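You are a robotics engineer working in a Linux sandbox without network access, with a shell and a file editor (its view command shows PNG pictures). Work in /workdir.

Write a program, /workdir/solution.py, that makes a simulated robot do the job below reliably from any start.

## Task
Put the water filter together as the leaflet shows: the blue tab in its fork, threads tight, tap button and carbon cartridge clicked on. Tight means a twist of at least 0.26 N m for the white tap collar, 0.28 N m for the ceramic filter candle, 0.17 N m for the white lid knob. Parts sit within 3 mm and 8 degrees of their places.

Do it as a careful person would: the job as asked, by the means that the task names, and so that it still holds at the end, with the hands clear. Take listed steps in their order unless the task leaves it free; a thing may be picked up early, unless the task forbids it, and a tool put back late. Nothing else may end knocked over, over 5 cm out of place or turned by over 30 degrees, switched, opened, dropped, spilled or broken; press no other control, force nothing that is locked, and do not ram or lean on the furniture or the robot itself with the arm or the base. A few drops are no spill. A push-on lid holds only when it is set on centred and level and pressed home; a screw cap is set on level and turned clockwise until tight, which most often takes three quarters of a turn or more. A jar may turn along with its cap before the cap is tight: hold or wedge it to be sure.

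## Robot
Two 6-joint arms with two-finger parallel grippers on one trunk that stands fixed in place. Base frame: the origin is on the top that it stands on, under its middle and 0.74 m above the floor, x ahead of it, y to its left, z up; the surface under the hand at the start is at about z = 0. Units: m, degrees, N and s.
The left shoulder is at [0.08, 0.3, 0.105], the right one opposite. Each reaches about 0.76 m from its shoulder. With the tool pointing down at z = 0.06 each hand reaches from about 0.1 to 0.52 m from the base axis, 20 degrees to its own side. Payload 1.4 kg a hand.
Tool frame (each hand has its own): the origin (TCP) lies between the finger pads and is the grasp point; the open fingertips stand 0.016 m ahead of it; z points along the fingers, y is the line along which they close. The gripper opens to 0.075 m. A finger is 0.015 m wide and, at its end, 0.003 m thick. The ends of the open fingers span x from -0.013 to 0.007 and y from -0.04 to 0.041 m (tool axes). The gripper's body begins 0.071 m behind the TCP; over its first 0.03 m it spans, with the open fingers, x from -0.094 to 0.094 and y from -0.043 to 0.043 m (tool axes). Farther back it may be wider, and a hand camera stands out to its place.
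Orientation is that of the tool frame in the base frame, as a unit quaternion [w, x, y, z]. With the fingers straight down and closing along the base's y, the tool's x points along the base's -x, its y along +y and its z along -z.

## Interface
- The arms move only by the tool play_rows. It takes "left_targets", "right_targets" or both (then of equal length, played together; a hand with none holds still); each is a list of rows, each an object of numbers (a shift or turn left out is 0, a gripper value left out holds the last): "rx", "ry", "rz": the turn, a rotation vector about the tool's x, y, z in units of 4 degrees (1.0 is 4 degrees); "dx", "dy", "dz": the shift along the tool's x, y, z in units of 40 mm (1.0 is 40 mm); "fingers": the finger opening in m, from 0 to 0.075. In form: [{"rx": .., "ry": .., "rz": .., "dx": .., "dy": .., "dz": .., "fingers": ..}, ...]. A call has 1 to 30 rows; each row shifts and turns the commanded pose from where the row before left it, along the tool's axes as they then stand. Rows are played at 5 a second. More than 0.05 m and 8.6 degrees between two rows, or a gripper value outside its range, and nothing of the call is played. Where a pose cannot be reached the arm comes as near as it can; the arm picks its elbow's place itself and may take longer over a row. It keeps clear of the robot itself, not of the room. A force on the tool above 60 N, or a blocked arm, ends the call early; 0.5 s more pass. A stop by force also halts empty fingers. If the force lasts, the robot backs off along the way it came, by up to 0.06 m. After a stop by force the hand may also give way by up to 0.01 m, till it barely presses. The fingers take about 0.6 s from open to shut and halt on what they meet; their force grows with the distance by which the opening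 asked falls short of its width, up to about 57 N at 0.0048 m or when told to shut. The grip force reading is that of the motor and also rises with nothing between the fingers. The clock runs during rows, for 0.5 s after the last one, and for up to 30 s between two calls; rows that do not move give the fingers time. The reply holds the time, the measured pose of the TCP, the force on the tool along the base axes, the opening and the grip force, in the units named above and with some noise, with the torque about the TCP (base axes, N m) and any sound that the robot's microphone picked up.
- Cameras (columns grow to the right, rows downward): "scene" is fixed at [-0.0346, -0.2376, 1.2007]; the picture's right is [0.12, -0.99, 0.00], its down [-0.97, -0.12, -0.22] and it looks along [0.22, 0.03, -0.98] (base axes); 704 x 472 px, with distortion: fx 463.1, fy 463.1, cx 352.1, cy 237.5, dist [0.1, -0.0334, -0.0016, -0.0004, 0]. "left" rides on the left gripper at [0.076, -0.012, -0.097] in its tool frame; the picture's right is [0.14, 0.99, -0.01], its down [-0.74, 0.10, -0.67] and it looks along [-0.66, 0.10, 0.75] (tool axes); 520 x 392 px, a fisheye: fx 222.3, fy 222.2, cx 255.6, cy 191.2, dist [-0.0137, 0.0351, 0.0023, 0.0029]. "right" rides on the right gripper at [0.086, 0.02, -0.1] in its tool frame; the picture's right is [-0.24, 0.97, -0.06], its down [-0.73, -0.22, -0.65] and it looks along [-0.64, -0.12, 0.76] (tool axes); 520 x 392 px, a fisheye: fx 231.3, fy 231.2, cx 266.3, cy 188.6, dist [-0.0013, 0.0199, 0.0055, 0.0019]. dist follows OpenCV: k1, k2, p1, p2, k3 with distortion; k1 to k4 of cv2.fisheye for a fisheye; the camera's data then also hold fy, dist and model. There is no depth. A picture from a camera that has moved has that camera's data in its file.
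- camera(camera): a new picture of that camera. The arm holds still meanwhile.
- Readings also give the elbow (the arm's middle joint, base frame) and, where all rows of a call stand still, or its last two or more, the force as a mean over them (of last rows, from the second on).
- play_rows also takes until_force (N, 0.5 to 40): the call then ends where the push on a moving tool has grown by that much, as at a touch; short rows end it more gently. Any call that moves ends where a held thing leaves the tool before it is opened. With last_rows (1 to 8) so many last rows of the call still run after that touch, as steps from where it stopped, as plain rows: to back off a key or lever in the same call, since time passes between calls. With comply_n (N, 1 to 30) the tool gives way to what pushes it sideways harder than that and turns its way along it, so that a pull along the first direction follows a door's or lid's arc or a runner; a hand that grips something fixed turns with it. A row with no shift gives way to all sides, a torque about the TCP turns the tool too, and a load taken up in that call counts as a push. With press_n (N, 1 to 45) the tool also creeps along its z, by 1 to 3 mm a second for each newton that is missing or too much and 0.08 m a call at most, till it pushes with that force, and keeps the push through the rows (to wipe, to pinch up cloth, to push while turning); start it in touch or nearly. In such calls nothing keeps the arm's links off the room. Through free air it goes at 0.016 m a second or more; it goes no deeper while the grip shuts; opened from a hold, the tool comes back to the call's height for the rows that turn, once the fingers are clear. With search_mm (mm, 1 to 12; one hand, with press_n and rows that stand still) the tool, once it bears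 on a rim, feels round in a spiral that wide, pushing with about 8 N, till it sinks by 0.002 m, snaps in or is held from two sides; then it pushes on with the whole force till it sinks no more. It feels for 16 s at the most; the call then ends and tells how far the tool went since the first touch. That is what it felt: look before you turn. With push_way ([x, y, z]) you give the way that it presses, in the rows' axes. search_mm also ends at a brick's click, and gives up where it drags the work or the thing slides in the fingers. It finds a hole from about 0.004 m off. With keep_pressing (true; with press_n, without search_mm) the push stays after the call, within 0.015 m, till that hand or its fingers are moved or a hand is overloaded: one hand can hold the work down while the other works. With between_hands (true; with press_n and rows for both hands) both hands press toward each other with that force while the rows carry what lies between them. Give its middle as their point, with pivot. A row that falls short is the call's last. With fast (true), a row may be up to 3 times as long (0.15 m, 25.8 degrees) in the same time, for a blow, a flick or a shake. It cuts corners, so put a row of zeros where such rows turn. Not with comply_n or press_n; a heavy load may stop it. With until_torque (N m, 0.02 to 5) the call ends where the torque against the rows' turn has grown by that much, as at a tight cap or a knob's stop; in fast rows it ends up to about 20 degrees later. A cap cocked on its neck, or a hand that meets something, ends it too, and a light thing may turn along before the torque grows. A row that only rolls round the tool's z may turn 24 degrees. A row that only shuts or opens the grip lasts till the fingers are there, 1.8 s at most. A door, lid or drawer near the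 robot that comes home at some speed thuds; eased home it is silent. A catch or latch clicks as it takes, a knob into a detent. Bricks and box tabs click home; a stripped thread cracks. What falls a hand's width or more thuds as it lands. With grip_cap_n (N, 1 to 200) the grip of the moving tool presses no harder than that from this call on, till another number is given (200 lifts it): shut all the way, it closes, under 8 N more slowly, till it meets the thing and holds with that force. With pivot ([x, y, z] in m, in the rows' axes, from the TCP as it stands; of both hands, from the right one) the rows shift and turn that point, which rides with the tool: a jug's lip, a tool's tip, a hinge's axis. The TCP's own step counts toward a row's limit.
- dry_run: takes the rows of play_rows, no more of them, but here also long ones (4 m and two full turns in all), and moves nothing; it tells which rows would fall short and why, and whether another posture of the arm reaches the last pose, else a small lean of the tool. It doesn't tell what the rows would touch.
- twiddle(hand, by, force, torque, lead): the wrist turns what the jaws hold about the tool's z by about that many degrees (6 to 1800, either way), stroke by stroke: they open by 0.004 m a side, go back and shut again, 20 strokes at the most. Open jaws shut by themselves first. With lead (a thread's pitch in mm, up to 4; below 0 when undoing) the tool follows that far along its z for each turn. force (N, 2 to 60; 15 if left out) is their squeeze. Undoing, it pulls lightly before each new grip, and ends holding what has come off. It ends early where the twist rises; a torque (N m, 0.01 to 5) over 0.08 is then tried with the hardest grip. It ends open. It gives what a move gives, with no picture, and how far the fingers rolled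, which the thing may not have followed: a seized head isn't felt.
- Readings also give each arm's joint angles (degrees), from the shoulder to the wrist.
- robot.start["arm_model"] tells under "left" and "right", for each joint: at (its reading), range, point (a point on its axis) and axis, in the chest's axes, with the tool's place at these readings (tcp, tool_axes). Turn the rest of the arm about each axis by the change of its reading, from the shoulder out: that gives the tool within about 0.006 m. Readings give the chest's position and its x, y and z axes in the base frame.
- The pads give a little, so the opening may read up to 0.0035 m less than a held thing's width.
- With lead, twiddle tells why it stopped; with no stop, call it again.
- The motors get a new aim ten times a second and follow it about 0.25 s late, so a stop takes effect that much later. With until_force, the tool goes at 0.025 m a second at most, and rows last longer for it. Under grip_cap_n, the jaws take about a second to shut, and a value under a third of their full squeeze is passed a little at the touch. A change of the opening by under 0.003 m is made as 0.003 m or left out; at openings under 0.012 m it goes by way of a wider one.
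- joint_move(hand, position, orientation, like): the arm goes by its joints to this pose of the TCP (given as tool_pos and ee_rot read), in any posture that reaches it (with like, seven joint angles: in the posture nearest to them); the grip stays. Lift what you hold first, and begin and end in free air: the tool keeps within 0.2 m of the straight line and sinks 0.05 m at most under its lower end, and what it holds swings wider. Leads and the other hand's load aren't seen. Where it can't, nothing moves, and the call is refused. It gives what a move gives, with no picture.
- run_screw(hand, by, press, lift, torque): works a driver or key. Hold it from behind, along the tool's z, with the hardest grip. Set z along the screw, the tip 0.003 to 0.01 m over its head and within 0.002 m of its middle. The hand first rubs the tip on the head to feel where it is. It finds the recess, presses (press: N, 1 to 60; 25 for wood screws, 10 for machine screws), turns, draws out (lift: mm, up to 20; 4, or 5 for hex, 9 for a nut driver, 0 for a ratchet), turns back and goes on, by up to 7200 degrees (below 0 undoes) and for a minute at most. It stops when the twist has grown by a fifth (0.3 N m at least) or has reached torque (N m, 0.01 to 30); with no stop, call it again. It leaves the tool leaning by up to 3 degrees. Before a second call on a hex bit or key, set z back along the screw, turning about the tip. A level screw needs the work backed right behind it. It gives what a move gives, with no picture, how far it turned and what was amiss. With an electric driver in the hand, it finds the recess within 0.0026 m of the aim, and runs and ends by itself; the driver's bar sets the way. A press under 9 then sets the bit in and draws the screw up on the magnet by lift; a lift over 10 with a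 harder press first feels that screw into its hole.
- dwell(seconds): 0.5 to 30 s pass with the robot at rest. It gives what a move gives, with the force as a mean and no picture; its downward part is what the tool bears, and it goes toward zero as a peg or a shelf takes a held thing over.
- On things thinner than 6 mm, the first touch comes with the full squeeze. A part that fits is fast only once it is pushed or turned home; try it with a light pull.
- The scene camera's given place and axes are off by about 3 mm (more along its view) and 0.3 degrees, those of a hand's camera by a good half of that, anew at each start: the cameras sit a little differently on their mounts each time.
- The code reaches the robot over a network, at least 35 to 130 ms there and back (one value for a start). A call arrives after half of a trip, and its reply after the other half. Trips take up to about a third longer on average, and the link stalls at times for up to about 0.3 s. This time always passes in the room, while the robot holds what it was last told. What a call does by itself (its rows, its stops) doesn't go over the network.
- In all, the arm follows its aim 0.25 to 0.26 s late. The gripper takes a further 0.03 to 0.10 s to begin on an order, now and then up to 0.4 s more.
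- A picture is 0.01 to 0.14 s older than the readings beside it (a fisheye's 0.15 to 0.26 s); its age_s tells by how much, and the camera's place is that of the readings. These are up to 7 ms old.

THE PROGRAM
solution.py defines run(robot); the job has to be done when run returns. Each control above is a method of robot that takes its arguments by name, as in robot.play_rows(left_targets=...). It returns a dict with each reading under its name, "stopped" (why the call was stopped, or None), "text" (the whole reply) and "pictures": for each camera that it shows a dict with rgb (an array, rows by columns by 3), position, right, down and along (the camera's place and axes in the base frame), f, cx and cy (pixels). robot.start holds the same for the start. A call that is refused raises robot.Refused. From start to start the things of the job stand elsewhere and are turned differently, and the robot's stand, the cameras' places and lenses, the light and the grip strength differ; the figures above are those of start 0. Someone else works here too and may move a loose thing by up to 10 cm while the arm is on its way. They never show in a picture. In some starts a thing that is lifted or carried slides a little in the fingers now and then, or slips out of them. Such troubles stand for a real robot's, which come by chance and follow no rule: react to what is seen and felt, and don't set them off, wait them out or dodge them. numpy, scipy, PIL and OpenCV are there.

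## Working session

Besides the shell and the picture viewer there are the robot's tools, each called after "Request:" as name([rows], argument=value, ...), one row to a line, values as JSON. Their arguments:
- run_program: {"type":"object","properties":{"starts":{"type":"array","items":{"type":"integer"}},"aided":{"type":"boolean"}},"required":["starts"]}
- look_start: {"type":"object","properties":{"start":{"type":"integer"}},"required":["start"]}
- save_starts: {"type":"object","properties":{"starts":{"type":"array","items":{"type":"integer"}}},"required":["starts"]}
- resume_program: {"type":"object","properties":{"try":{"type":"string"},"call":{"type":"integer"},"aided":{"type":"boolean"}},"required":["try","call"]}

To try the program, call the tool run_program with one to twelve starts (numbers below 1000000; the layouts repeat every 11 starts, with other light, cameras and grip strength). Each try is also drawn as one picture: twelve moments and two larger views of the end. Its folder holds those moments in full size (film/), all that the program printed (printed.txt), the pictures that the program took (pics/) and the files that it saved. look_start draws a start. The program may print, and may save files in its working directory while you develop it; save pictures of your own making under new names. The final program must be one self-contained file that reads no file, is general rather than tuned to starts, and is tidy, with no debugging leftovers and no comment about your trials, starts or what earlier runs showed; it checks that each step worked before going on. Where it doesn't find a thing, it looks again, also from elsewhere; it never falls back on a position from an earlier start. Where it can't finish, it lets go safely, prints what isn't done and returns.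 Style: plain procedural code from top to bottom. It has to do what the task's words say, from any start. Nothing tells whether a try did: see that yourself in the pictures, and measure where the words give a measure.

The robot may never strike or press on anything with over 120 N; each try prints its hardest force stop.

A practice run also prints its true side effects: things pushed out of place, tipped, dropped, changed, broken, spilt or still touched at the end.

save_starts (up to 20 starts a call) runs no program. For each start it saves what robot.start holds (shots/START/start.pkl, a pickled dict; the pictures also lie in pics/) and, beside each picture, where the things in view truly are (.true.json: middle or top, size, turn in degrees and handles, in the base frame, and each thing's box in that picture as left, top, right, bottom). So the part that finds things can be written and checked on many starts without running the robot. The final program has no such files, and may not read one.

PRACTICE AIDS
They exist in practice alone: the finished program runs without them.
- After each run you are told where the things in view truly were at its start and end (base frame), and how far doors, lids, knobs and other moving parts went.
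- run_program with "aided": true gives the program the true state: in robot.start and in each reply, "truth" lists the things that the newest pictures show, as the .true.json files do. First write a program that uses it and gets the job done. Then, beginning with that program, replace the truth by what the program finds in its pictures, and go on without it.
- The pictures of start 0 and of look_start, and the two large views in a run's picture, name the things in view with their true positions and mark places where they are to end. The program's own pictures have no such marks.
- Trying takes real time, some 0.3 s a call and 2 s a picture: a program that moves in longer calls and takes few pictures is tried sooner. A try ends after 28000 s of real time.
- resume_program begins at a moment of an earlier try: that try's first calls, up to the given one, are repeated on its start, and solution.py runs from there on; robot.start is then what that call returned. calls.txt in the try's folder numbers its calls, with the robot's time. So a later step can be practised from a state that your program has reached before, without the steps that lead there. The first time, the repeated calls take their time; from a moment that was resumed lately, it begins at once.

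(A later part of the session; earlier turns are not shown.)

```bash
cd /workdir && cat src/f_motion.py src/g_look.py
```

```text
# ---------------------------------------------------------------- keeping clear and moving

ROW_UNITS = {"dx": 40, "dy": 40, "dz": 40, "rx": 4, "ry": 4, "rz": 4}
ROOM = 22.0  # more clearance than this counts no further
UPPER_ARM, FOREARM = [box((-35, 35), (-40, 40), (-30, 300), 0)], [box((-35, 275), (-40, 40), (-30, 100), 0)]
WRIST_LINK = [box((-40, 35), (-35, 35), (-110, 0), 0)]
ARM_BALLS = [np.array([(x, 0, 60, 33) for x in (90, 130, 170, 210, 245)]), np.array([(0, 0, -40, 33)])]
STAND = [post(0, 0, 54, 50, -10), dict(box((-24, 24), (-24, 24), (0, 700)), clear=True)] + [
    body for y in (300, -300)
    for body in (post(64, y, 61, 112, -10), post(60, y, 46, 160), box((22, 102), (y - 106, y + 106), (-10, 57)))]


def arm_shape(arm):
    tool = true_tool(arm)
    parts = [placed(shape, pose) for shape, pose in zip((UPPER_ARM, FOREARM, WRIST_LINK), links(arm, arm.joints))]
    camera = box(*(arm.mount[:3, 3, None] + ((-65, 25), (-18, 18), (-25, 12))), 0)
    load = placed(arm.load.shape, arm.load.hold) if arm.load else []
    return sum(parts, placed(gripper_shape(arm.opening) + [camera] + load, tool))


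def other(arm):
    return cell.arms[arm.side > 0]


def standing():
    return [thing for thing in cell.things if not any(thing is arm.load for arm in cell.arms)]


def obstacles(without=None):
    """Everything on the table as one shape."""
    return sum((placed(thing.shape, thing.pose) for thing in standing() if thing is not without), STAND + cell.clutter)


def clearance(arm, joints, opening, around, carried=None):
    """For each set of joint angles, how near the arm and the points it carries come to the shape around."""
    tools = true_tool(arm, joints)
    groups = [(tools, gripper_balls(opening, arm.mount[:3, 3])), *zip(links(arm, joints)[1:3], ARM_BALLS)]
    if carried is not None:
        groups.append((tools, np.c_[carried, np.zeros(len(carried))]))
    points = np.concatenate([apply(poses, balls[:, :3]) for poses, balls in groups], 1)
    radii = np.concatenate([balls[:, 3] for _, balls in groups])
    over_table = points[..., 2] - cell.errors[TABLE] + 10 * (radii == 0)
    return np.minimum((np.minimum(distances(around, points), over_table) - radii).min(1), ROOM)


def skin(shape):
    """Points that outline a shape for keeping it clear of others."""
    spacing = max(8.0, shape[0]["high"][0] / 4)
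    points = np.concatenate([outline(shape, np.array(eye), spacing / 1e4)[0] for eye in ((1e4, 0, 0), (0, 1e4, 0))])
    return points[np.unique(np.round(points / spacing * 1.5), axis=0, return_index=True)[1]]


def row(offset=(0.0,), fingers=None):
    """The row for this shift and turn; with fingers, also for that opening."""
    values = {key: float(value / unit) for key, unit, value in zip(ROW_UNITS, ROW_UNITS.values(), offset)}
    return values if fingers is None else dict(values, fingers=float(np.clip(fingers, 0, 75)) / 1000)


def play(arm, rows, **options):
    """Plays the rows. Tells whether a force or torque ended them early."""
    arm.strain = 0.0
    for first in range(0, len(rows), 30):
        try:
            note(cell.robot.play_rows(**{arm.name + "_targets": rows[first:first + 30]}, **options))
        except cell.robot.Refused as refusal:
            raise Trouble(f"a move was refused ({refusal})")
        if arm.load and "left the tool" in str(cell.reply["stopped"]):
            kind, arm.load = arm.load.kind, None
            raise Lost(f"the {kind} slipped out of the fingers")
        if cell.reply["stopped"]:
            return True
    return False


def rows_through(arm, joints, brisk=False, pace=1.0):
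    """Rows from the tool's reading through the poses of these joint readings; brisk ones skip some."""
    if joint_margin(joints).min() < -1:
        raise Trouble(f"the {arm.name} arm does not reach there")

    def length(a, b):
        step = offset_of(inv(a) @ b)
        return max(norm(step[:3]) / 47, norm(step[3:]) / 8.3) / pace

    poses, here, rows = links(arm, joints)[3], links(arm, arm.joints + arm.strain)[3], []
    for i, pose in enumerate(poses):
        if brisk and i + 1 < len(poses) and length(here, poses[i + 1]) < 1:
            continue
        step, count = offset_of(inv(here) @ pose), int(length(here, pose)) + 1
        for k in range(count):
            rows.append(row(offset_of(inv(nudge(step * k / count)) @ nudge(step * (k + 1) / count))))
        here = pose
    return rows


def line(start, goal, stride):
    """Poses on the straight way to goal, at most stride apart."""
    step = offset_of(inv(start) @ goal)
    count = int(max(norm(step[:3]) / stride, norm(step[3:]) / min(stride / 2, 6))) + 1
    return np.array([start @ nudge(step * k / count) for k in range(1, count + 1)])


def move(arm, goal, stride=15.0, rest=1, **options):
    """Moves the tool straight to goal, then rests for so many rows."""
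    rows = rows_through(arm, joints_for(arm, line(true_tool(arm), goal, stride)))
    return play(arm, rows + [row()] * rest, **options)


def settle(arm, goal, within=0.5):
    """Moves to goal and corrects what the soft joints fell short by."""
    for _ in range(3):
        error = offset_of(inv(true_tool(arm)) @ goal)
        if norm(error[:3]) < within and norm(error[3:]) < 1:
            return
        move(arm, goal)


def rise(arm, height):
    """Straight up by this height, or as far as the arm gets. A hand that has pressed needs a second go."""
    goal = shift(z=height) @ true_tool(arm)
    for _ in range(2):
        joints = joints_for(arm, line(true_tool(arm), goal, 15.0))
        joints = joints[np.cumprod(joint_margin(joints) > 0.5) > 0]
        if len(joints) and goal[2, 3] - true_tool(arm)[2, 3] > min(5, height / 2):
            play(arm, rows_through(arm, joints))


def hop(arm, goal):
    """Goes to a near goal from above. All joints come in the same way each time, so their friction and play repeat."""
    up, over, down = joints_for(arm, np.array([shift(z=9) @ true_tool(arm), shift(z=9) @ goal, goal]))
    swung = np.clip([up, over + (0.8, 0, 0, 0, 2, 1.5), over, down], LOW, HIGH)
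    play(arm, rows_through(arm, swung[[0, 1, 1, 2, 3, 3]]))


def easing(arm):
    """Rows that end a push."""
    return rows_through(arm, np.array([arm.joints] * 3)) if np.any(arm.strain) else []


def set_fingers(arm, opening, rows=4, **options):
    play(arm, easing(arm) + [row(fingers=opening)] * rows, **options)


def way_to(arm, goal):
    """Joint readings along a free way to the goal's, by way of up to two points above its ends."""
    around = obstacles() + arm_shape(other(arm))
    carried = apply(arm.load.hold, skin(arm.load.shape)) if arm.load else None
    ends = np.array([arm.joints, goal])
    end_points, end_gaps = true_tool(arm, ends)[:, :3, 3], clearance(arm, ends, arm.opening, around, carried)

    def leg(a, b, stride=4):
        return np.linspace(a, b, int(np.abs(b - a) @ (1, 1, 0.7, 0.5, 0.4, 0.3) / stride) + 2)[1:]

    def spare(a, b):
        joints = leg(a, b)
        away = norm(true_tool(arm, joints)[:, None, :3, 3] - end_points)
        wanted = np.minimum((end_gaps - 2 + 0.15 * away).min(1), ROOM - 2)
        return (clearance(arm, joints, arm.opening, around, carried) - wanted).min()

    rng, near = np.random.default_rng(0), [[end] for end in ends]
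    tried = {}
    for scatter in (0, 0.4, 0.7, 1.0, 1.3, 1.3):
        for end, points in zip(ends, near):
            raised = end + scatter * rng.normal((0, -22, -8, 0, 0, 0), (8, 14, 18, 18, 8, 20), (6, 6))
            points += [q for q in np.clip(raised, LOW + 3, HIGH - 3) if scatter and spare(end, q) > 0]
        pairs = [(i, j) for i in range(len(near[0])) for j in range(len(near[1])) if (i, j) not in tried]
        pairs.sort(key=lambda p: norm(np.diff([ends[0], near[0][p[0]], near[1][p[1]], ends[1]], axis=0)).sum())
        for i, j in pairs[:14]:
            tried[i, j] = spare(near[0][i], near[1][j])
            if tried[i, j] > 0:
                corners = [ends[0], near[0][i], near[1][j], ends[1]]
                return np.concatenate([leg(a, b, 1) for a, b in zip(corners, corners[1:])])
    raise Trouble(f"no free way for the {arm.name} arm")


def travel(arm, goal, opening=None):
    """Takes the tool through free air to the goal pose; an empty hand takes on this opening there."""
    joints = joints_for(arm, goal)
    if joint_margin(joints) < 0:
        raise Trouble(f"the {arm.name} arm does not reach there")
    stopped = play(arm, rows_through(arm, way_to(arm, joints), brisk=True) + [row(fingers=opening)] * 2)
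    if stopped or norm(true_tool(arm)[:3, 3] - goal[:3, 3]) > 20:
        raise Trouble(f"the {arm.name} arm was stopped on its way")


def tool_at(point, heading, tilt):
    """The tool pose at a point, with level jaws; the fingers lean from straight down toward the heading."""
    return shift(*point) @ spin("z", heading) @ spin("y", -tilt) @ DOWN


def park(arm):
    """Takes the arm high and to its own side."""
    goal = arm.foot @ spin("z", 55 * arm.side) @ tool_at((290, 0, 260), 0, 40)
    if norm(true_tool(arm)[:3, 3] - goal[:3, 3]) > 30:
        travel(arm, goal)


# ---------------------------------------------------------------- looking with a hand's camera

LEAST, GOOD = 0.3, 0.5  # the agreement of a thing's edges at which it counts as seen, and as well seen


def snap(arm):
    """A view from the hand's camera, placed where the filter expects it."""
    view = prepare(cell.robot.camera(camera=arm.name)["pictures"][arm.name])
    view.arm, view.joints = arm, joints_of(arm, view.pose @ inv(arm.bracket))
    forget(slice(arm.block.stop - 6, arm.block.stop), PLAY_DOUBT)
    view.pose = true_tool(arm, view.joints) @ arm.mount
    return view


def screen_for(view, thing):
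    """What may hide the thing from the view: the hands, their loads and the other things."""
    arm, tool = view.arm, view.pose @ inv(view.arm.mount)
    screen = placed(gripper_shape(arm.opening), tool) + arm_shape(other(arm))
    if arm.load and arm.load is not thing:
        screen += placed(arm.load.shape, tool @ arm.load.hold)
    return sum((placed(it.shape, it.pose) for it in standing() if it is not thing and norm((it.pose - tool)[:3, 3]) < 400), screen)


def watch(thing, doubt):
    """Makes a loose thing the one in view, its place known only to within doubt."""
    cell.watched = thing
    forget(THING, [doubt, doubt, doubt * (1.0 if thing.lying else 0.6)])


def corrected(thing, change):
    """The thing's pose after this change of the filter's state."""
    x, y, turn = change[BASE] if thing is cell.base else change[THING] * (thing is cell.watched)
    place = thing.pose[:3, 3]
    return (shift(*place + (x, y, change[TABLE])) @ spin("z", turn) @ shift(*-place) @ thing.pose
            @ grow(1 + change[SIZE] / 100))


def best_fit(view, thing, pose, spreads):
    """Fits the thing with wider and wider spreads, till one fits well. Gives the fit and its spread's number."""
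    screen, best, most = screen_for(view, thing), (None, None), 0.0
    for number, spread in enumerate(spreads):
        found = fit(view, thing.face, pose, spread, screen)
        merit = found.score - 0.007 * found.values @ found.values - 0.07 * number
        if found.score > LEAST + 0.05 * number and merit > max(most, LEAST - 0.1):
            best, most = (found, number), merit
        if most > GOOD - 0.04:
            break
    return best


def locate(view, thing):
    """Fits a thing that rests on the table, and lets the filter learn from it. Gives the fit, or None."""
    forget(LOOKS, np.array([20, 30, 30]) / thing.face[0]["high"][0])
    arm, before = view.arm, cell.errors.copy()

    def seen(camera, where):
        return grow(1 / size_of(where)) @ inv(camera) @ where

    def expected(errors):
        size, *leans = errors[LOOKS]
        where = corrected(thing, errors - before) @ nudge([0, 0, 0, *leans, 0]) @ grow(1 + size / 100)
        return seen(true_tool(arm, view.joints, errors) @ arm.mount, where)

    back, place = inv(expected(before)), BASE if thing is cell.base else THING
    slopes = slopes_of(lambda errors: offset_of(back @ expected(errors)), before)
    slacks = [np.array([1, 1, 0.5]) * slack for slack in ((0, 4, 14) if thing is cell.base else (0, 14))]
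    spreads = [np.linalg.cholesky(slopes @ cell.doubt @ slopes.T + slopes[:, place] * slack ** 2 @ slopes[:, place].T)
               for slack in slacks]
    found, number = best_fit(view, thing, thing.pose, spreads)
    if not found:
        return None
    loosen(place, slacks[number])
    gain = cell.doubt @ slopes.T @ inv(spreads[number].T)
    measured = offset_of(back @ seen(view.pose, found.pose))
    for _ in range(3):
        missing = measured - offset_of(back @ expected(cell.errors))
        cell.errors = cell.errors + gain @ np.linalg.solve(spreads[number], missing)
    cell.doubt = cell.doubt - gain @ (np.eye(6) - found.doubt) @ gain.T
    view.pose = true_tool(arm, view.joints) @ arm.mount
    change = cell.errors - before
    growth = grow(1 + change[SIZE] / 100)
    cell.size *= growth[0, 0]
    for it in cell.things:
        it.pose, it.hold, it.grasped = corrected(it, change), it.hold @ growth, it.grasped @ growth
    return found


def see_base(arm):
    """Takes a picture and finds the filter in it. Gives the view."""
    view = snap(arm)
    if not locate(view, cell.base):
        raise Lost("the filter's base is not where it was seen")
    return view


def check_hold(view):
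    """Fits the hand's load and notes how it sits in the fingers; it may have slid since it was grasped."""
    arm, thing = view.arm, view.arm.load
    tool = view.pose @ inv(arm.mount)
    axes, grip = thing.grasped[:3, :3].T / size_of(thing.grasped), apply(inv(thing.grasped), (0, 0, 6))
    ray = grip - apply(inv(thing.grasped), arm.mount[:3, 3])
    seeming = np.r_[ray * 0.25 / thing.face[0]["high"][0], 0, 0, 0]
    spreads = []
    for slide in (1.0, 3.5):
        turns = axes * (1.0, 2.5 * slide, 1.0)
        spreads.append(np.c_[np.block([[axes * (1.2 * slide, 0.6, 1.2 * slide), np.cross(grip, np.radians(turns.T)).T],
                                       [np.zeros((3, 3)), turns]]), seeming])
    found, number = best_fit(view, thing, tool @ thing.grasped, spreads)
    if found and thing.kind == "seal":  # it is too soft to be felt in the grip, so its colour has to show
        ring = to_pixels(view, apply(inv(view.pose) @ found.pose, circle(12.8, 4.6, 24)))
        red, green, blue = np.median(sample(view.rgb, ring[None])[0], 0)
        found = found if red > 1.4 * max(green, blue) else None
    if found:
        thing.hold = thing.grasped @ nudge(spreads[number][:, :6] @ found.values[:6])
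        thing.grasped = thing.hold if number else thing.grasped
    return found


def new_thing(kind, pose, lying=False):
    """shape: all its bodies; face: those that it is recognised by; hold: its pose in the tool's axes while held."""
    cell.count += 1
    return SimpleNamespace(number=cell.count, kind=kind, shape=SHAPES[kind], face=SHAPES[kind], pose=pose, lying=lying,
                           hold=np.eye(4), grasped=np.eye(4), stopovers=0)


def calibrate(arm):
    """Looks at the base from several sides, so that the filter knows the arm's errors there."""
    park(other(arm))
    for swing, tilt, back, side in ((0, 35, 50, 0), (30, 20, 70, 50), (-35, 45, 40, -50), (0, 50, 130, 0), (0, 25, 20, 0)):
        middle = cell.base.pose[:3, 3]
        heading = bearing(middle - arm.foot[:3, 3]) + swing * arm.side
        back += max(norm(middle - arm.foot[:3, 3]) - 520, 0)
        point = apply(shift(*middle) @ spin("z", heading), (-back, side * arm.side, 185))
        goals = np.array([tool_at(point, heading, tilt + more) for more in (0, 10, 20, 30)])
        good = merits(arm, goals, (0,), arm.opening, obstacles()) > 12
        if good.any():
            travel(arm, goals[good][0])
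            see_base(arm)
    arm.calibrated = True
```

```bash
cd /workdir && cat src/h_scene.py dev/hooks.py exp/full.py dev/mk.sh dev/ed.py dev/tr.sh dev/st.sh dev/lg.sh
```

```text
# ---------------------------------------------------------------- finding the things on the table

# Colours against the table's: brightness, red against blue, green, and roughness; and how far each may be off.
PLAIN = np.array([(-0.05, -0.01, 0.0, 0), (0.3, 0.08, 0.04, 9)])
WHITE = np.array([(0.2, 0.03, 0.0, 0), (0.22, 0.07, 0.04, 9)])
GREY = np.array([(-0.53, -0.07, 0.0, 0), (0.28, 0.09, 0.04, 9)])
MOTTLED = np.array([(-0.65, -0.04, 0.0, 0.42), (0.7, 0.1, 0.04, 0.12)])
BLACK = np.array([(-1.25, -0.12, 0.0, 0), (0.3, 0.12, 0.05, 9)])
HOLE = np.array([(-1.6, -0.2, 0.0, 0), (0.55, 0.3, 0.12, 9)])
BLUE = np.array([(-0.47, -0.96, -0.06, 0), (0.35, 0.25, 0.12, 9)])
MESH = np.array([(-0.42, -0.44, -0.03, 0), (0.4, 0.2, 0.06, 9)])
GLASS = np.array([(-0.15, -0.15, 0.01, 0), (0.25, 0.12, 0.05, 9)])
RED = np.array([(-0.55, 0.42, -0.12, 0), (0.3, 0.22, 0.07, 9)])
CLAY = np.array([(0.12, 0.27, 0.02, 0), (0.25, 0.1, 0.04, 9)])
# For each kind: how many there are, the least agreement of its edges and of its colours, its circles
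# (radius, height) that show from above, and circles of colour. The kinds that are hardest to mistake come first.
MARKS = {
    "lid": (1, 0.4, 0.45, [(86.8, 10)], [(35, 18, BLUE), (72, 14, BLUE)]),
    "deck": (1, 0.35, 0.6, [(79.9, 18.4), (87, 10)], [(25, 18.4, WHITE), (65, 18.4, WHITE)]),
    "base": (1, 0.42, 0.5, [(84.1, 44.9), (32, 51.3), (83.8, 120.3)], [(82, 85, GLASS)]),
    "tank": (1, 0.42, 0.5, [(83.4, 116.4), (83.4, 0)], [(82, 58, GLASS)]),
    "sleeve": (3, 0.5, 0.65, [(22.9, 69), (20.2, 69)], [(7, 69, HOLE), (21.5, 69, MESH)]),
    "washer": (3, 0.6, 0.65, [(16.8, 3), (5.9, 3)], [(11.5, 4.5, BLACK), (1, 2, GREY), (24, 0, PLAIN)]),
    "seal": (1, 0.45, 0.65, [(14.9, 3), (10.8, 3)], [(12.8, 4.6, RED), (22, 0, PLAIN)]),
    "button": (1, 0.65, 0.65, [(13.4, 14.6)], [(2, 18, BLUE), (8, 17, BLUE), (28, 0, PLAIN)]),
    "candle": (3, 0.3, 0.55, [], [(4, 37, CLAY), (14, 28, CLAY), (58, 0, PLAIN)]),
    "collar": (1, 0.65, 0.65, [(15.8, 20.3), (5.2, 20.3)], [(11, 20.3, WHITE), (1, 20.3, HOLE)]),
    "mineral": (1, 0.55, 0.65, [(27.3, 30.6), (12.4, 38)], [(20, 30.6, WHITE), (5, 39.3, WHITE)]),
    "knob": (1, 0.6, 0.65, [(17.3, 24.8)], [(2, 28.5, WHITE), (7, 28, WHITE), (12, 27, WHITE), (34, 0, PLAIN)]),
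    "carbon": (1, 0.22, 0.6, [(26.8, 28.4)], [(8, 29.6, MOTTLED), (20, 29.6, MOTTLED), (40, 20, PLAIN)]),
    "spindle": (1, 0.2, 0.65, [(9.3, 38)], [(0, 14, GREY), (0, 26, GREY), (5, 38, GREY), (0, 52, GREY), (19, 30, PLAIN)]),
}
LYING = shift(z=18.7) @ spin("y", 90) @ shift(z=-44)  # a candle on its side


def silhouette(view, shape, margin=2):
    """The pixels that the shape covers."""
    mask = np.zeros_like(view.valid)
    for body in shape:
        points = apply(inv(view.pose) @ body["pose"], body["points"])
        if points[:, 2].min() > 5:
            cv2.fillConvexPoly(mask, cv2.convexHull(to_pixels(view, points).clip(-999, 1999).astype(np.int32)), 1)
    return ndimage.binary_dilation(mask, iterations=margin)


def cover(view, shape):
    """Leaves out what the shape hides."""
    view.valid[silhouette(view, [body for body in shape if not body["clear"]])] = 0
    view.field *= view.valid[..., None]


def from_above(view, image, height=0):
    """The image laid on the table's map, as if all in it were at this height."""
    height = 4 * round(height / 4)
    if height not in view.levels:
        view.levels[height] = to_pixels(view, apply(inv(view.pose), MAP + (height + cell.errors[TABLE]) * UP))
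    return sample(image, view.levels[height])


def overview(view):
    """Readies a view for searching: leaves out the robot and takes the colours against the table's."""
    view.levels = {}
    cover(view, arm_shape(cell.arms[0]) + arm_shape(cell.arms[1]) + STAND)
    worktop = (from_above(view, view.valid) > 0) & (np.abs(MAP[..., :2] - (320, 0)) < (300, 650)).all(-1)
    columns, rows = view.levels[0][worktop][::7].T.astype(int)
    v, u = (np.indices(view.valid.shape).T - (rows.mean(), columns.mean())).T.clip(-0.55 * view.f, 0.55 * view.f) / view.f
    terms, shades = np.stack([u * 0 + 1, u, v, u * u, u * v, v * v], -1), np.log(view.rgb + 0.02)
    factors = np.r_[[np.median(shades[rows, columns], 0)], np.zeros((5, 3))]
    for within in (0.3, 0.2, 0.15, 0.1):
        plain = np.abs(shades[rows, columns] - terms[rows, columns] @ factors - within / 4).max(1) < within
        some = terms[rows[plain], columns[plain]]
        factors = np.linalg.solve(some.T @ some + np.diag([1e-6, 1, 1, 3, 3, 3]), some.T @ shades[rows[plain], columns[plain]])
    rgb = view.rgb / np.exp(terms @ factors)
    grey = rgb.mean(2) + 0.15
    bright = np.log(grey - 0.05) - 0.08
    rough = np.sqrt(np.abs(ndimage.gaussian_filter(bright ** 2, 2.5) - ndimage.gaussian_filter(bright, 2.5) ** 2))
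    view.tone = np.float32(np.stack([bright, (rgb[..., 0] - rgb[..., 2]) / grey, (rgb[..., 1] - rgb.mean(2)) / grey, rough], -1))
    sharp = gradients(np.float32(rgb))[0] > 0.07 ** 2
    view.busy = sharp | (np.abs(ndimage.gaussian_filter(view.tone[..., :3], (1, 1, 0)) - (-0.3, -0.03, 0)) > (0.5, 0.15, 0.07)).any(-1)
    return view


def like(tones, valid, colour):
    """How well the tones agree with the colour, from 0 to 1."""
    return np.float32(np.where(valid, np.exp(-0.25 * (((tones - colour[0]) / colour[1]) ** 2).sum(-1)), 0.4))


def ring_means(image, radius):
    """The image's mean on a circle round each place of the map; of an edge field, what runs along the circle."""
    count = int(radius / PITCH) + 3
    offsets = PITCH * (np.arange(-count, count + 1)[:, None] * 1j + np.arange(-count, count + 1))
    ring = np.exp(-0.5 * ((np.abs(offsets) - radius) / 1.2) ** 2)
    if image.ndim == 2:
        return cv2.filter2D(image, -1, ring / ring.sum())
    kernel = ring / ring.sum() * np.exp(2j * np.angle(offsets))
    return cv2.filter2D(image[..., 0], -1, kernel.real) + cv2.filter2D(image[..., 1], -1, kernel.imag)


def likeness(view, kind, size):
    """For each place of the map, how much it looks like a thing of this kind."""
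    rings, colours = MARKS[kind][3:]
    edges = [ring_means(edge_field(from_above(view, view.image, z), from_above(view, view.valid, z), view.noise), r * size)
             for r, z in rings]
    shades = [ring_means(from_above(view, like(view.tone, view.valid, colour), z), r * size) for r, z, colour in colours]
    return 1.5 * np.abs(np.prod(shades, 0)) ** (1 / len(shades)) + sum(edges) / max(len(edges), 1)


def colour_match(view, kind, pose):
    """How well the colours agree with a thing of this kind at the pose, or at each of a stack."""
    marks = [(circle(radius, height, 12), colour) for radius, height, colour in MARKS[kind][4]]
    if kind == "candle":
        marks = [(np.array([(-10, y, z) for y in across for z in along]), colour) for across, along, colour
                 in (((-11, 0, 11), (20, 32, 44, 56, 68), CLAY), ((-7, 7), (7, 84), WHITE))]
    if kind == "deck":
        marks.append((circle(5, 12, 4) + (99, 0, 0), BLUE))
    spots = [(to_pixels(view, apply(inv(view.pose) @ pose, points)), colour) for points, colour in marks]
    shades = [like(sample(view.tone, at), sample(view.valid, at), colour).mean(-1) for at, colour in spots]
    return np.prod(shades, 0) ** (1 / len(shades))


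def candidates(view, kind):
    """The places that look most like a thing of this kind: each the agreement of edges and colours, and the pose."""
    shape, alike, found = SHAPES[kind], likeness(view, kind, cell.size), []
    best = alike.max()
    while len(found) < 5 and alike.max() > best - 0.6:
        place = MAP[np.unravel_index(alike.argmax(), alike.shape)]
        alike[norm(MAP - place) < 1.3 * shape[0]["high"][0] + 12] = -9
        poses = shift(*place + cell.errors[TABLE] * UP) @ spin("z", np.arange(0.0, 360.0, 5.0)) @ grow(cell.size)
        spread = np.eye(6)[:, (0, 1, 5)] * (2.5, 2.5, 3)
        if kind == "candle":
            poses = np.concatenate([shift(x, y) @ poses[:36] for x in range(-18, 19, 4) for y in range(-18, 19, 4)])
            pose = poses[colour_match(view, kind, poses @ LYING).argmax()]
            poses, spread = pose @ spin("z", np.array([0, 180])) @ LYING, np.eye(6)[:, (1, 2, 3)] * (3, 4, 5)
        elif kind == "deck":
            poses = poses[[colour_match(view, kind, poses).argmax()]]
        elif kind == "base":
            poses = poses[np.argsort([agreement(view, visible_edges(view, shape[2:], pose, []), pose) for pose in poses])[-3:]]
        else:
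            poses, spread = poses[:1], spread[:, :2]
        fitted = max((fit(view, shape, pose, spread, []) for pose in poses), key=lambda fitted: fitted.score)
        found.append((fitted.score, colour_match(view, kind, fitted.pose), fitted.pose))
    return found


def size_seen(views):
    """The size of the parts against their shapes, from the large round ones."""
    sizes = np.arange(0.82, 1.13, 0.02)
    merits = [sum(likeness(view, kind, size).max() for kind in ("lid", "tank") for view in views) for size in sizes]
    return np.average(sizes, weights=np.exp(15 / len(views) * (np.array(merits) - max(merits))))


def footprint(thing):
    radius = 18 if thing.lying else thing.shape[0]["high"][0]
    return apply(thing.pose, (0, 0, 44 * thing.lying))[:2], radius * size_of(thing.pose)


def find_thing(views, kind):
    """The likeliest further thing of this kind that shows in the views, or None."""
    found = sorted((each for view in views for each in candidates(view, kind)), key=lambda each: -each[0] - each[1])
    for score, colour, pose in found:
        thing = new_thing(kind, pose, kind == "candle")
        middle, radius = footprint(thing)
        taken = standing() + [it for it in cell.mistaken if it.kind == kind]
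        apart = all(norm(middle - footprint(it)[0]) > 0.8 * (radius + footprint(it)[1]) for it in taken)
        if score > MARKS[kind][1] and colour > MARKS[kind][2] and apart and distances(cell.clutter[1:], np.r_[middle, 0]) > 0:
            return thing


def missing(kind):
    return MARKS[kind][0] - cell.fitted.count(kind) - sum(it.kind == kind for it in cell.things)


def find_things(views):
    """Adds the missing things that show in the views, and maps what else stands on the table."""
    cell.size, cell.clutter = cell.size or size_seen(views[-1:]), []
    for thing in standing():
        cover(views[-1], placed(thing.shape, thing.pose))
    for kinds in (list(MARKS)[:4], list(MARKS)[4:]):
        for kind in kinds:
            while missing(kind) > 0 and (thing := find_thing(views, kind)):
                cell.things.append(thing)
                for view in views:
                    cover(view, placed(thing.shape, thing.pose))
        map_clutter(views)


def map_clutter(views):
    """Maps what is not bare table in any view that shows it: low things, and large bright ones that stand tall."""
    def morphed(area, operation, width):
        disc = cv2.getStructuringElement(cv2.MORPH_ELLIPSE, (int(width / PITCH) | 1,) * 2)
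        return cv2.morphologyEx(np.uint8(area), operation, disc) > 0

    known = sum((placed(thing.shape, thing.pose) for thing in standing()), [])
    seen, bare, bright = (np.zeros(MAP.shape[:2], bool) for _ in range(3))
    for view in views:
        shows = from_above(view, view.valid * ~silhouette(view, known, 4)) > 0
        busy = shows & (from_above(view, np.uint8(view.busy)) > 0)
        bright |= busy & (from_above(view, view.tone)[..., 0] > 0)
        seen, bare = seen | shows, bare | shows & ~morphed(busy, cv2.MORPH_CLOSE, 18)
    low = morphed(morphed(seen & ~bare, cv2.MORPH_OPEN, 16), cv2.MORPH_ERODE, 6)
    tall = morphed(bright & ~bare & (MAP[..., 0] > 450), cv2.MORPH_CLOSE, 60)
    tall &= morphed(morphed(tall, cv2.MORPH_OPEN, 110), cv2.MORPH_DILATE, 50)
    cell.clutter = [heap(low, 45), heap(tall, 290, 0.2)]
    cell.bare = ~low & ~tall & (from_above(views[0], np.ones_like(views[0].valid)) > 0)


def scene_view():
    picture = cell.robot.camera(camera="scene")["pictures"]["scene"]
    return overview(prepare(picture))


def survey(kinds, views=()):
    """Finds all things anew, with the arms swung aside; looks again from elsewhere while one of these kinds is missing."""
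    views = list(views)
    for heading, out, height in ((105, 270, 250), (135, 400, 260), (35, 270, 250)):
        for arm in cell.arms:
            if heading > 105:
                travel(arm, arm.foot @ spin("z", heading * arm.side) @ tool_at((270, 0, 250), 0, 40))
            travel(arm, arm.foot @ spin("z", heading * arm.side) @ tool_at((out, 0, height), 0, 40))
        views.append(scene_view())
        if heading == 105:
            cell.things = [arm.load for arm in cell.arms if arm.load] + ([cell.base] if cell.fitted else [])
            if cell.fitted:
                find_base(views[-1])
        find_things(views)
        if not any(missing(kind) for kind in kinds):
            break
    if not cell.fitted:
        cell.base = next((thing for thing in cell.things if thing.kind == "base"), None)
        forget(BASE, [8, 8, 2])


def find_base(view):
    """Finds the partly built filter again if it has been moved."""
    base = cell.base
    near, far = (fit(view, base.shape, base.pose, np.eye(6)[:, (0, 1, 5)] * spread, []) for spread in ((7, 7, 1), (45, 45, 8)))
    if far.score > near.score + 0.08:
        base.pose = far.pose
        forget(BASE, [8, 8, 2])


# ================================================================ DEV HOOKS
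import pickle,json,sys,time
np.set_printoptions(precision=1,suppress=True,linewidth=200)
NAMES={'filter base':'base','red tap seal':'seal','tap spindle':'spindle','mineral stone cartridge':'mineral','candle deck':'deck','black rubber washer':'washer','blue mesh sleeve':'sleeve','clear upper tank':'tank','blue filter lid':'lid','white tap collar':'collar','blue tap button':'button','black carbon cartridge':'carbon','ceramic filter candle':'candle','white lid knob':'knob'}
DEV=SimpleNamespace(crops=[],tags=[],n=0,truth=[],fits=[],spent={},calls=0,t0=time.time())
def P(*a):
    print(f"[{DEV.calls}|{cell.reply.get('time_s',0):.0f}]",*[round(x,2) if isinstance(x,(float,np.floating)) else x for x in a])
def dev_crop(v,items,size=300,margin=12):
    px=[project(v,Q,e[0],e[1])[0] for Q,e in items if len(e[0])] or [np.zeros((1,2))];al=np.concatenate(px);al=al[sample(v.valid,al[None])[0]>0]
    if len(al)<3: al=np.array([[0,0],v.valid.shape[::-1]])
    c=(al.max(0)+al.min(0))/2;r=(al.max(0)-al.min(0)).max()/2+margin;z=size/2/r
    M=np.array([[-z,0,z*c[0]+size/2],[0,-z,z*c[1]+size/2]]) if v.model=='fisheye' else np.array([[z,0,-z*c[0]+size/2],[0,z,-z*c[1]+size/2]])
    im=cv2.warpAffine(np.clip(v.rgb*190,0,255).astype(np.uint8),M,(size,size),flags=cv2.INTER_CUBIC)
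    for p in px:
        for u in p@M[:,:2].T+M[:,2]: cv2.circle(im,tuple(np.round(np.clip(u,-999,999)*8).astype(int).tolist()),6,(255,0,0),-1,cv2.LINE_AA,3)
    return im
_fit=fit
def fit(view,shape,pose,spread,screen):
    f=_fit(view,shape,pose,spread,screen)
    if view.model=='fisheye':
        who=sys._getframe(1).f_code.co_name
        im=dev_crop(view,[(f.pose,visible_edges(view,shape,f.pose,screen))])
        cv2.putText(im,f"{len(DEV.crops)} c{DEV.calls} {who[:8]} {f.score:.2f} v{norm(f.values):.1f}",(2,12),0,0.42,(255,255,0),1)
        DEV.crops.append(im)
        DEV.fits.append(dict(call=DEV.calls,pic=DEV.n,cam=view.pose.copy(),shape=shape,pose=pose,spread=spread,screen=screen,found=f,who=sys._getframe(2).f_code.co_name if who=='best_fit' else who,truth=DEV.truth))
    return f
def dev_save():
    for k in range(0,len(DEV.crops),20):
        ims=DEV.crops[k:k+20];W=np.zeros((300*((len(ims)+4)//5),1500,3),np.uint8)
        for i,im in enumerate(ims): W[i//5*300:i//5*300+300,i%5*300:i%5*300+300]=im
        cv2.imwrite(f'fits{k//20:02d}.jpg',W[:,:,::-1],[cv2.IMWRITE_JPEG_QUALITY,88])
class Spy:
    def __init__(s,r): s.r=r;s.start=r.start;s.Refused=r.Refused;DEV.truth=r.start.get('truth',[])
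    def __getattr__(s,k):
        def call(**kw):
            DEV.calls+=1;t=time.time();t1=cell.reply['time_s'] if hasattr(cell,'reply') else 0;out=getattr(s.r,k)(**kw)
            key=k+('+press' if 'press_n' in kw else '')+('+load' if any(a.load for a in cell.arms) and k!='camera' else '');e=DEV.spent.setdefault(key,[0,0,0]);e[0]+=1;e[1]+=time.time()-t;e[2]+=out.get('time_s',t1)-t1
            if out.get('truth'): DEV.truth=out['truth']
            DEV.n+=k=='camera'
            odd=[l for l in out['text'].split('\n') if l.strip() and not l.startswith(('time_s','left_','right_','left joints','right joints','chest '))]
            odd+=[f'{q}={out[q]}' for q in out if q not in('stopped','text','truth','pictures') and not q.startswith(('time_s','left','right','chest '))]
            if k!='camera' and (odd or out['stopped']): P('  >>',(' | '.join(odd) or out['stopped']).replace("; the commanded pose now lies on the row's line, as far along as the tool got",'')[:330])
            return out
        return call
def truth(kind):
    return [(np.array(t['centre'])*1000,t['tilt'],t['yaw'],t['foot_top_z']) for t in DEV.truth if NAMES.get(t['name'])==kind]
def the(kind): return [t for t in cell.things if t.kind==kind][0]
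def keep(name='state.pkl',**more):
    pickle.dump({k:v for k,v in vars(cell).items() if k not in('robot','reply')}|{'dev':dict(calls=DEV.calls,truth=DEV.truth,**more)},open(f'{name}','wb'));P('KEPT',name)
def restore(robot,path):
    vars(cell).update(pickle.load(open('/workdir/runs/'+path,'rb')));cell.robot=robot;note(robot.start);DEV.calls=cell.dev['calls'];DEV.truth=DEV.truth or cell.dev['truth'];return cell.dev
def brief(x):
    if isinstance(x,SimpleNamespace):
        if hasattr(x,'merit'): return f'plan({x.arm.name} w{x.way} t{x.tilt:.0f} {x.pick:.0f}>{x.put:.0f} s{x.stroke} m{x.merit:.0f})'
        if hasattr(x,'score'): return f'fit({x.score:.2f} v{norm(x.values):.1f})'
        if hasattr(x,'kind'): return f'{x.kind}{x.pose[:3,3].round()}'
        return getattr(x,'name','view')
    if isinstance(x,np.ndarray): return str((x[:3,3] if x.shape==(4,4) else x).round(1)) if x.size<17 else 'arr'
    if isinstance(x,(float,np.floating)): return f'{x:.1f}'
    if isinstance(x,(tuple,list)): return '('+' '.join(map(brief,x))+')'
    return 'fn' if callable(x) else str(x)[:30]
def trace(name,extra=None):
    f=globals()[name]
    def g(*a,**k):
        out=f(*a,**k);P(name,*[brief(x) for x in a],*[f'{q}={brief(v)}' for q,v in k.items()],'->',brief(out),*([extra(*a)] if extra else []));return out
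    globals()[name]=g
def arm_state(arm,*a): return f'F{arm.force} T{np.round(arm.torque,2).tolist()} o{arm.opening:.1f} z{true_tool(arm)[2,3]:.1f}'
def base_truth():
    t=truth('base')
    if not t: return ''
    return f'base est {cell.base.pose[:3,3]} {bearing(cell.base.pose[:3,0]):.1f} size {cell.size:.3f} true {t[0][0]} tilt {t[0][1]} yaw {t[0][2]} {t[0][3]}'
for _n,_e in (('next_carry',None),('go_above',None),('lower',arm_state),('grip',arm_state),('best_hand',None),('seat_check',None),('set_down',None),('calibrate',lambda a:base_truth()),
              ('check_hold',lambda v:f'slid {offset_of(inv(v.arm.load.grasped)@v.arm.load.hold)}'),
              ('survey',lambda *a:f'missing {[k for k in MARKS if missing(k)]}')): trace(_n,_e)
_run=globals().get('run')
def run(robot):
    import traceback
    real=sys.stdout;sys.stdout=open('log.txt','w',buffering=1)
    try: experiment(Spy(robot))
    except Exception as e:
        traceback.print_exc(file=sys.stdout);print(repr(e)[:100],file=real)
    finally:
        pickle.dump(DEV.fits,open('fits.pkl','wb'))
        dev_save();print('real',round(time.time()-DEV.t0),'cpu',round(time.process_time()),{k:[round(x) for x in e] for k,e in DEV.spent.items()})
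def steps(first,last):
    for i in range(first,last):
        P('=== STEP',i,STEPS[i]);do_step(*STEPS[i]);P(base_truth(),truth(STEPS[i][0]));keep(f's{i+1}.pkl')
_place=place
def place(kind,seat):
    out=_place(kind,seat)
    if not out[1]: keep(f'p{len(cell.fitted)}.pkl',arm=out[0].name)
    return out
trace('off_seat');trace('felt_side')
_see_base=see_base
def see_base(arm):
    v=_see_base(arm);fr=sys._getframe(1)
    if fr.f_code.co_name=='screw':
        kind,seat=fr.f_locals['kind'],fr.f_locals['seat']
        f=_fit(v,SHAPES[kind],cell.base.pose@seat,[0.7,0.7,4,3,3,0.01],screen_for(v,cell.base)+placed(cell.built,cell.base.pose))
        P('  part',round(f.score,2),offset_of(inv(cell.base.pose@seat)@f.pose)[:5],'base',cell.base.pose[:3,3],round(bearing(cell.base.pose[:3,0]),1),[(t[0].tolist(),t[2]) for t in truth('deck')+[x for x in truth(kind) if x[0][2]>70]])
    return v
_bear=bear
def bear(arm,point,force,turns,*a,**k):
    t=true_tool(arm);out=_bear(arm,point,force,turns,*a,**k)
    P('  bear',force,round(turns[-1],1),'moved',apply(true_tool(arm)@inv(t),point)-point,offset_of(true_tool(arm)@inv(t))[3:],arm_state(arm),np.round(arm.strain,0) if force>10 else '')
    return out
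import os
START=int(os.getcwd().split('start')[-1]) if 'start' in os.getcwd() else -1
for _k,_s in SHAPES.items():
    for _i,_b in enumerate(_s): _b['id']=(_k,_i)
_peck=peck
def peck(arm,seat):
    _peck(arm,seat)
    P('IN by readings',offset_of(inv(cell.base.pose@seat)@true_tool(arm)@arm.load.hold))
    if DEV.more: off_seat(arm,seat)
DEV.more=True
def experiment(robot):
    import traceback
    begin(robot);failed=[]
    for i,(kind,stud) in enumerate(STEPS):
        if kind in('collar','button') and 'spindle' in failed or kind=='button' and 'collar' in failed or kind=='carbon' and 'mineral' in failed: continue
        try: steps(i,i+1)
        except Exception as e:
            failed.append(kind);P('FAILED',kind,repr(e))
            if not isinstance(e,Trouble): traceback.print_exc(file=sys.stdout)
            if kind in WIDE or len(failed)>3: break
            if any(a.load for a in cell.arms): recover(kind)
            else:
                for a in cell.arms: set_fingers(a,60);rise(a,50)
            show_on_filter()
    P('END failed',failed)
    for arm in cell.arms: park(arm)
ATTEMPTS=3;DEV.more=False
#!/bin/bash
cd /workdir && cat src/*.py dev/hooks.py "$1" > solution.py && python3 -m py_compile solution.py && echo built
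import glob
def sub(a,b,count=1):
    hits=[f for f in sorted(glob.glob('/workdir/src/*.py'))+['/workdir/dev/hooks.py'] if a in open(f).read()]
    assert hits,('NOT FOUND',a)
    assert sum(open(f).read().count(a) for f in hits)==count,('COUNT',a,hits)
    for f in hits:
        s=open(f).read();open(f,'w').write(s.replace(a,b))
def func(name,text):
    import re
    for f in sorted(glob.glob('/workdir/src/*.py')):
        s=open(f).read();m=re.search(r'^def '+name+r'\(.*?(?=\n\n\n\S|\n?\Z)',s,re.S|re.M)
        if m:
            new=s[:m.start()]+text.strip('\n')+s[m.end():] if text.strip() else s[:m.start()].rstrip('\n')+s[m.end():]
            open(f,'w').write(new);return
    assert 0,('NO FUNC',name)
#!/bin/bash
# troubles only
for r in "$@"; do echo "## $r"; grep -E '^[a-z]+: |FAILED|END|^real|Error|left the tool' /workdir/runs/$r/log.txt | sed -e 's/  */ /g' | cut -c1-130; done
#!/bin/bash
# compact log of one step: run step width
/workdir/dev/lg.sh $1 ${3:-150} | awk -v s="=== STEP $2 " 'index($0,"=== STEP"){p=index($0,s)} p'
#!/bin/bash
# compact log
grep -v -e check_hold -e KEPT -e '^  File' -e '^    ' /workdir/runs/$1/log.txt | sed -e 's/  */ /g' -e 's/\[ /[/g' -e 's/off_seat \([lr]\)[a-z]* \[[^]]*\] ->/off/' -e 's/lower [a-z]* \[[^]]*\]/lower/' -e 's/felt_side.*->/side/' -e 's/array//g' | cut -c1-${2:-170}
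```

```bash
cd /workdir && cat exp/e30.py; dev/lg.sh 043_start7; ls runs/043_start7 runs/043_start7/pics; cat dev/pv.py; cat dev/fv.py; cat dev/pk.py
```

```text
def experiment(robot):
    def show(r): print({k[5:]:r[k] for k in r if k.startswith('left_') and k[5:9] in('open','fing','tool','cont')},r['stopped'],[(t['centre'],t['tilt']) for t in DEV.truth if 'seal' in t['name']])
    robot.camera(camera='left')
    for o in (33,29,25):
        r=robot.play_rows(left_targets=[row(fingers=o)]*4,grip_cap_n=200);robot.camera(camera='left');show(r)
    r=robot.play_rows(left_targets=[row((-3.4,0,-9.4))]*2);robot.camera(camera='left');show(r)
cell.arms=[];cell.reply={'time_s':0}
{'tool_pos': [0.1405, 0.0411, 0.0191], 'contact_force': [-0.4, 1.1, 3.2], 'opening': 0.0331, 'finger_force': 0.4} None [([0.138, 0.043, 0.0], 0)]
{'tool_pos': [0.14, 0.0409, 0.0193], 'contact_force': [0.4, -0.7, 1.1], 'opening': 0.0289, 'finger_force': 0.5} None [([0.137, 0.043, 0.0], 0)]
{'tool_pos': [0.1396, 0.0407, 0.0193], 'contact_force': [0.3, -0.2, 2.6], 'opening': 0.0251, 'finger_force': 1.1} None [([0.136, 0.042, 0.0], 0)]
{'tool_pos': [0.1401, 0.0409, 0.0383], 'contact_force': [0.8, 1.5, -1.7], 'opening': 0.0251, 'finger_force': 0.1} None [([0.136, 0.043, 0.0], 0)]
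real 37 cpu 1 {'camera': [5, 4, 0], 'play_rows': [4, 4, 258]}
runs/043_start7:
calls.txt
film
film.png
fits.pkl
log.txt
pics
printed.txt
solution.py

runs/043_start7/pics:
029_left.json
029_left.png
031_left.json
031_left.png
033_left.json
033_left.png
035_left.json
035_left.png
038_left.json
038_left.png
# crops near the fingertips: files...
import sys,glob,cv2,numpy as np
ims=[cv2.resize(cv2.imread(f)[::-1,::-1][130:290,180:350],None,fx=1.8,fy=1.8,interpolation=cv2.INTER_CUBIC) for f in sys.argv[1:]]
ims=[np.clip(i*(200/np.percentile(i,90)),0,255).astype(np.uint8) for i in ims]
while len(ims)%5 and len(ims)>5: ims.append(ims[0]*0)
cv2.imwrite('/tmp/v.jpg',np.vstack([np.hstack(ims[i:i+5]) for i in range(0,len(ims),5)]))
# contact sheet of fit overlays by call range: run c0 c1 [run c0 c1 ...]
import sys,pickle,cv2,numpy as np
from types import SimpleNamespace
ims=[];a=sys.argv[1:]
for r,c0,c1 in zip(a[::3],a[1::3],a[2::3]):
    F=pickle.load(open(f'/workdir/runs/{r}/fits.pkl','rb'))
    for i,f in enumerate(F):
        if int(c0)<=f['call']<=int(c1):
            W=cv2.imread(f'/workdir/runs/{r}/fits{i//20:02d}.jpg');k=i%20;ims.append(W[k//5*300:k//5*300+300,k%5*300:k%5*300+300])
ims=ims[:25];n=min(len(ims),5)
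W=np.zeros((300*((len(ims)+4)//5),300*n,3),np.uint8)
for i,im in enumerate(ims): W[i//5*300:i//5*300+300,i%5*300:i%5*300+300]=im
cv2.imwrite('/tmp/v.jpg',W)
import re,sys
kinds=sys.argv[1].split(',')
for r in sys.argv[2:]:
    kind=None;cur=[];pend=None;pl='';pre=None
    def flush(end):
        global cur,pend
        if pend is not None: cur.append(f'{pend:.1f}')
        if cur and kind in kinds: print(r[:3]+r[9:],kind[:4],pl,' '.join(cur),end)
        cur=[];pend=None
    L=open(f'/workdir/runs/{r}/log.txt').read().split('\n')
    for i,l in enumerate(L):
        if '=== STEP' in l: flush('?');kind=l.split("'")[1]
        elif 'go_above' in l: pl=re.sub(r'.*plan\((\w)\w* w\S+ (t\S+) .*',r'\1\2',l)
        elif '] lower' in l and ('felt_side' in L[i+1] or 'IN by' in L[i+1]): pend=float(l.split('->')[1].split()[0])
        elif 'off_seat' in l and pend is not None:
            o=[float(x) for x in l.split('->')[1].strip(' []').split()];cur.append(f'{pend:.1f}({o[0]:.1f},{o[1]:.1f})');pend=None
        elif 'IN by' in l:
            o=[float(x) for x in l.split('readings')[1].strip(' []').split()];cur.append(f'{pend:.1f}({o[0]:.1f},{o[1]:.1f})');pend=None;flush('IN')
        elif 'does not go' in l: flush('FAIL')
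```

View /tmp/v.jpg

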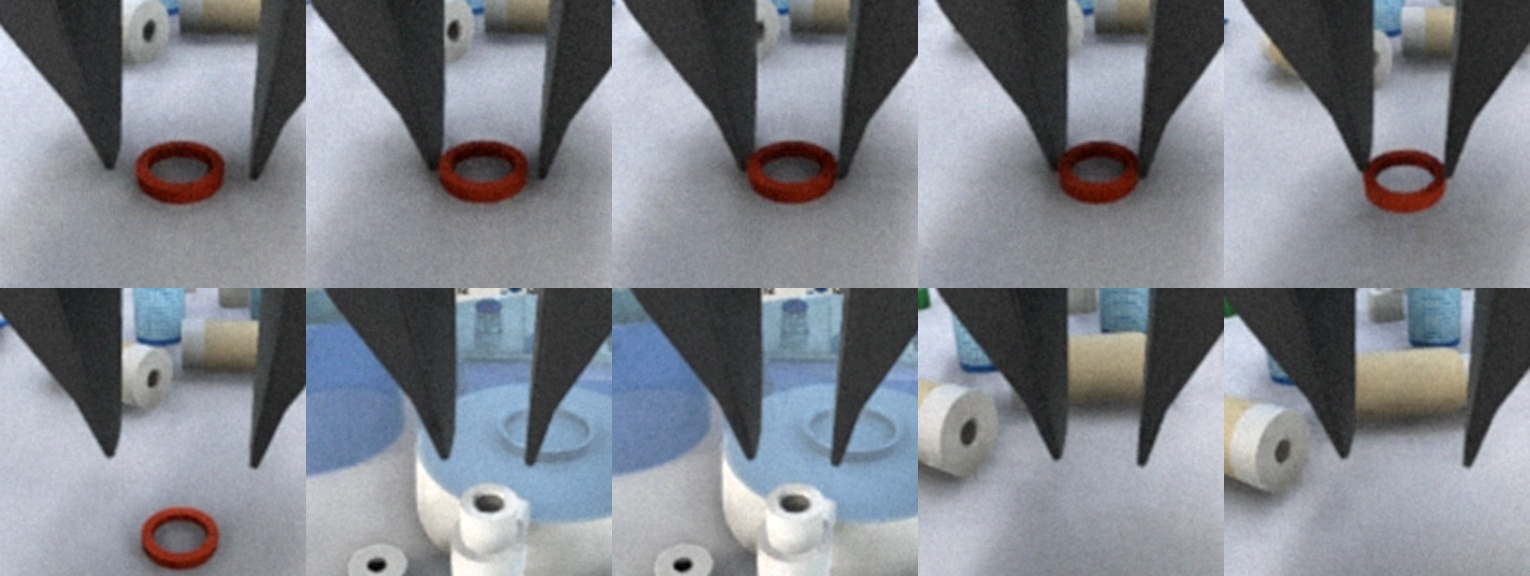

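```bash
cd /workdir && ls exp old; grep -l -i seal exp/*.py; grep -n -i 'wall' exp/*.py old/*/*.py old/*.py 2>/dev/null | grep -v tank | head; cat NOTES* 2>/dev/null | head -30; dev/tr.sh 042_start3 042_start5 042_start6 042_start7
```

```text
exp:
common.py
e1.py
e10.py
e11.py
e12.py
e2.py
e20.py
e21.py
e22.py
e23.py
e24.py
e25.py
e26.py
e27.py
e28.py
e29.py
e3.py
e30.py
e4.py
e5.py
e6.py
e7.py
e8.py
e9.py
full.py

old:
src_0400
src_0547
src_0742
src_m
v5
exp/e2.py
exp/e27.py
exp/e28.py
exp/e29.py
exp/e3.py
exp/e30.py
exp/e4.py
exp/e5.py
## 042_start3
seal: the seal does not show in the fingers
seal: the seal does not show in the fingers
[83|157] >> heard: thud | stopped in row 1 (right hand): the held thing left the tool; the commanded pose is now the measured one 
seal: the seal slipped out of the fingers
[83|158] FAILED seal Trouble('the seal could not be fitted')
mineral: no mineral is to be seen
carbon: no hand can bring the carbon to its place
carbon: no hand can bring the carbon to its place
carbon: no hand can bring the carbon to its place
[318|577] FAILED carbon Trouble('the carbon could not be fitted')
washer: no washer is to be seen
washer: no washer is to be seen
washer: no washer is to be seen
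washer: no washer is to be seen
[448|836] FAILED washer Trouble('the washer could not be fitted')
candle: the candle does not go into its place
candle: the candle does not go into its place
candle: the candle does not go into its place
[749|1386] FAILED candle Trouble('the candle could not be fitted')
[749|1386] END failed ['seal', 'carbon', 'washer', 'candle']
real 2528 cpu 204 {'play_rows': [246, 468, 628], 'camera': [193, 153, 0], 'play_rows+press': [67, 356, 133], 'play_rows+load': [15
## 042_start5
seal: the seal does not show in the fingers
seal: the seal is not where it was seen
seal: the seal does not show in the fingers
[71|180] FAILED seal Trouble('the seal could not be fitted')
collar: the collar does not go into its place
collar: the collar does not go into its place
collar: the collar does not go into its place
[376|819] FAILED collar Trouble('the collar could not be fitted')
mineral: no mineral is to be seen
washer: the washer does not go into its place
washer: the fingers missed the washer
washer: the fingers missed the washer
washer: the fingers missed the washer
washer: no hand can bring the washer to its place
[686|1473] FAILED washer Trouble('the washer could not be fitted')
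candle: the fingers missed the candle
[1201|2535] END failed ['seal', 'collar', 'washer']
real 4577 cpu 351 {'play_rows': [357, 897, 1023], 'camera': [293, 264, 0], 'play_rows+press': [119, 1094, 288], 'play_rows+load': 
## 042_start6
spindle: the spindle does not go into its place
[373|670] >> stopped in row 3 (left hand): the held thing left the tool; the commanded pose is now the measured one | stopped in r
mineral: the mineral slipped out of the fingers
carbon: no carbon is to be seen
candle: no free way for the right arm
candle: the candle is not where it was seen
knob: no knob is to be seen
knob: no hand can bring the knob to its place
knob: no hand can bring the knob to its place
[958|1825] FAILED knob Trouble('the knob could not be fitted')
[962|1833] END failed ['knob']
real 3551 cpu 228 {'play_rows': [341, 839, 879], 'camera': [228, 201, 0], 'play_rows+press': [113, 1050, 244], 'play_rows+load': [
## 042_start7
seal: the seal does not show in the fingers
seal: the seal is not where it was seen
seal: the seal does not show in the fingers
[59|152] FAILED seal Trouble('the seal could not be fitted')
spindle: the spindle is not where it was seen
collar: the collar does not go into its place
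collar: the collar does not go into its place
collar: the collar does not go into its place
[390|830] FAILED collar Trouble('the collar could not be fitted')
candle: the right arm does not reach there
candle: the candle does not go into its place
candle: the filter's base is not where it was seen
[843|1683] FAILED candle Trouble('the candle could not be fitted')
real 3108 cpu 235 {'play_rows': [179, 379, 478], 'camera': [226, 224, 0], 'play_rows+press': [43, 323, 96], 'play_rows+load': [226
```

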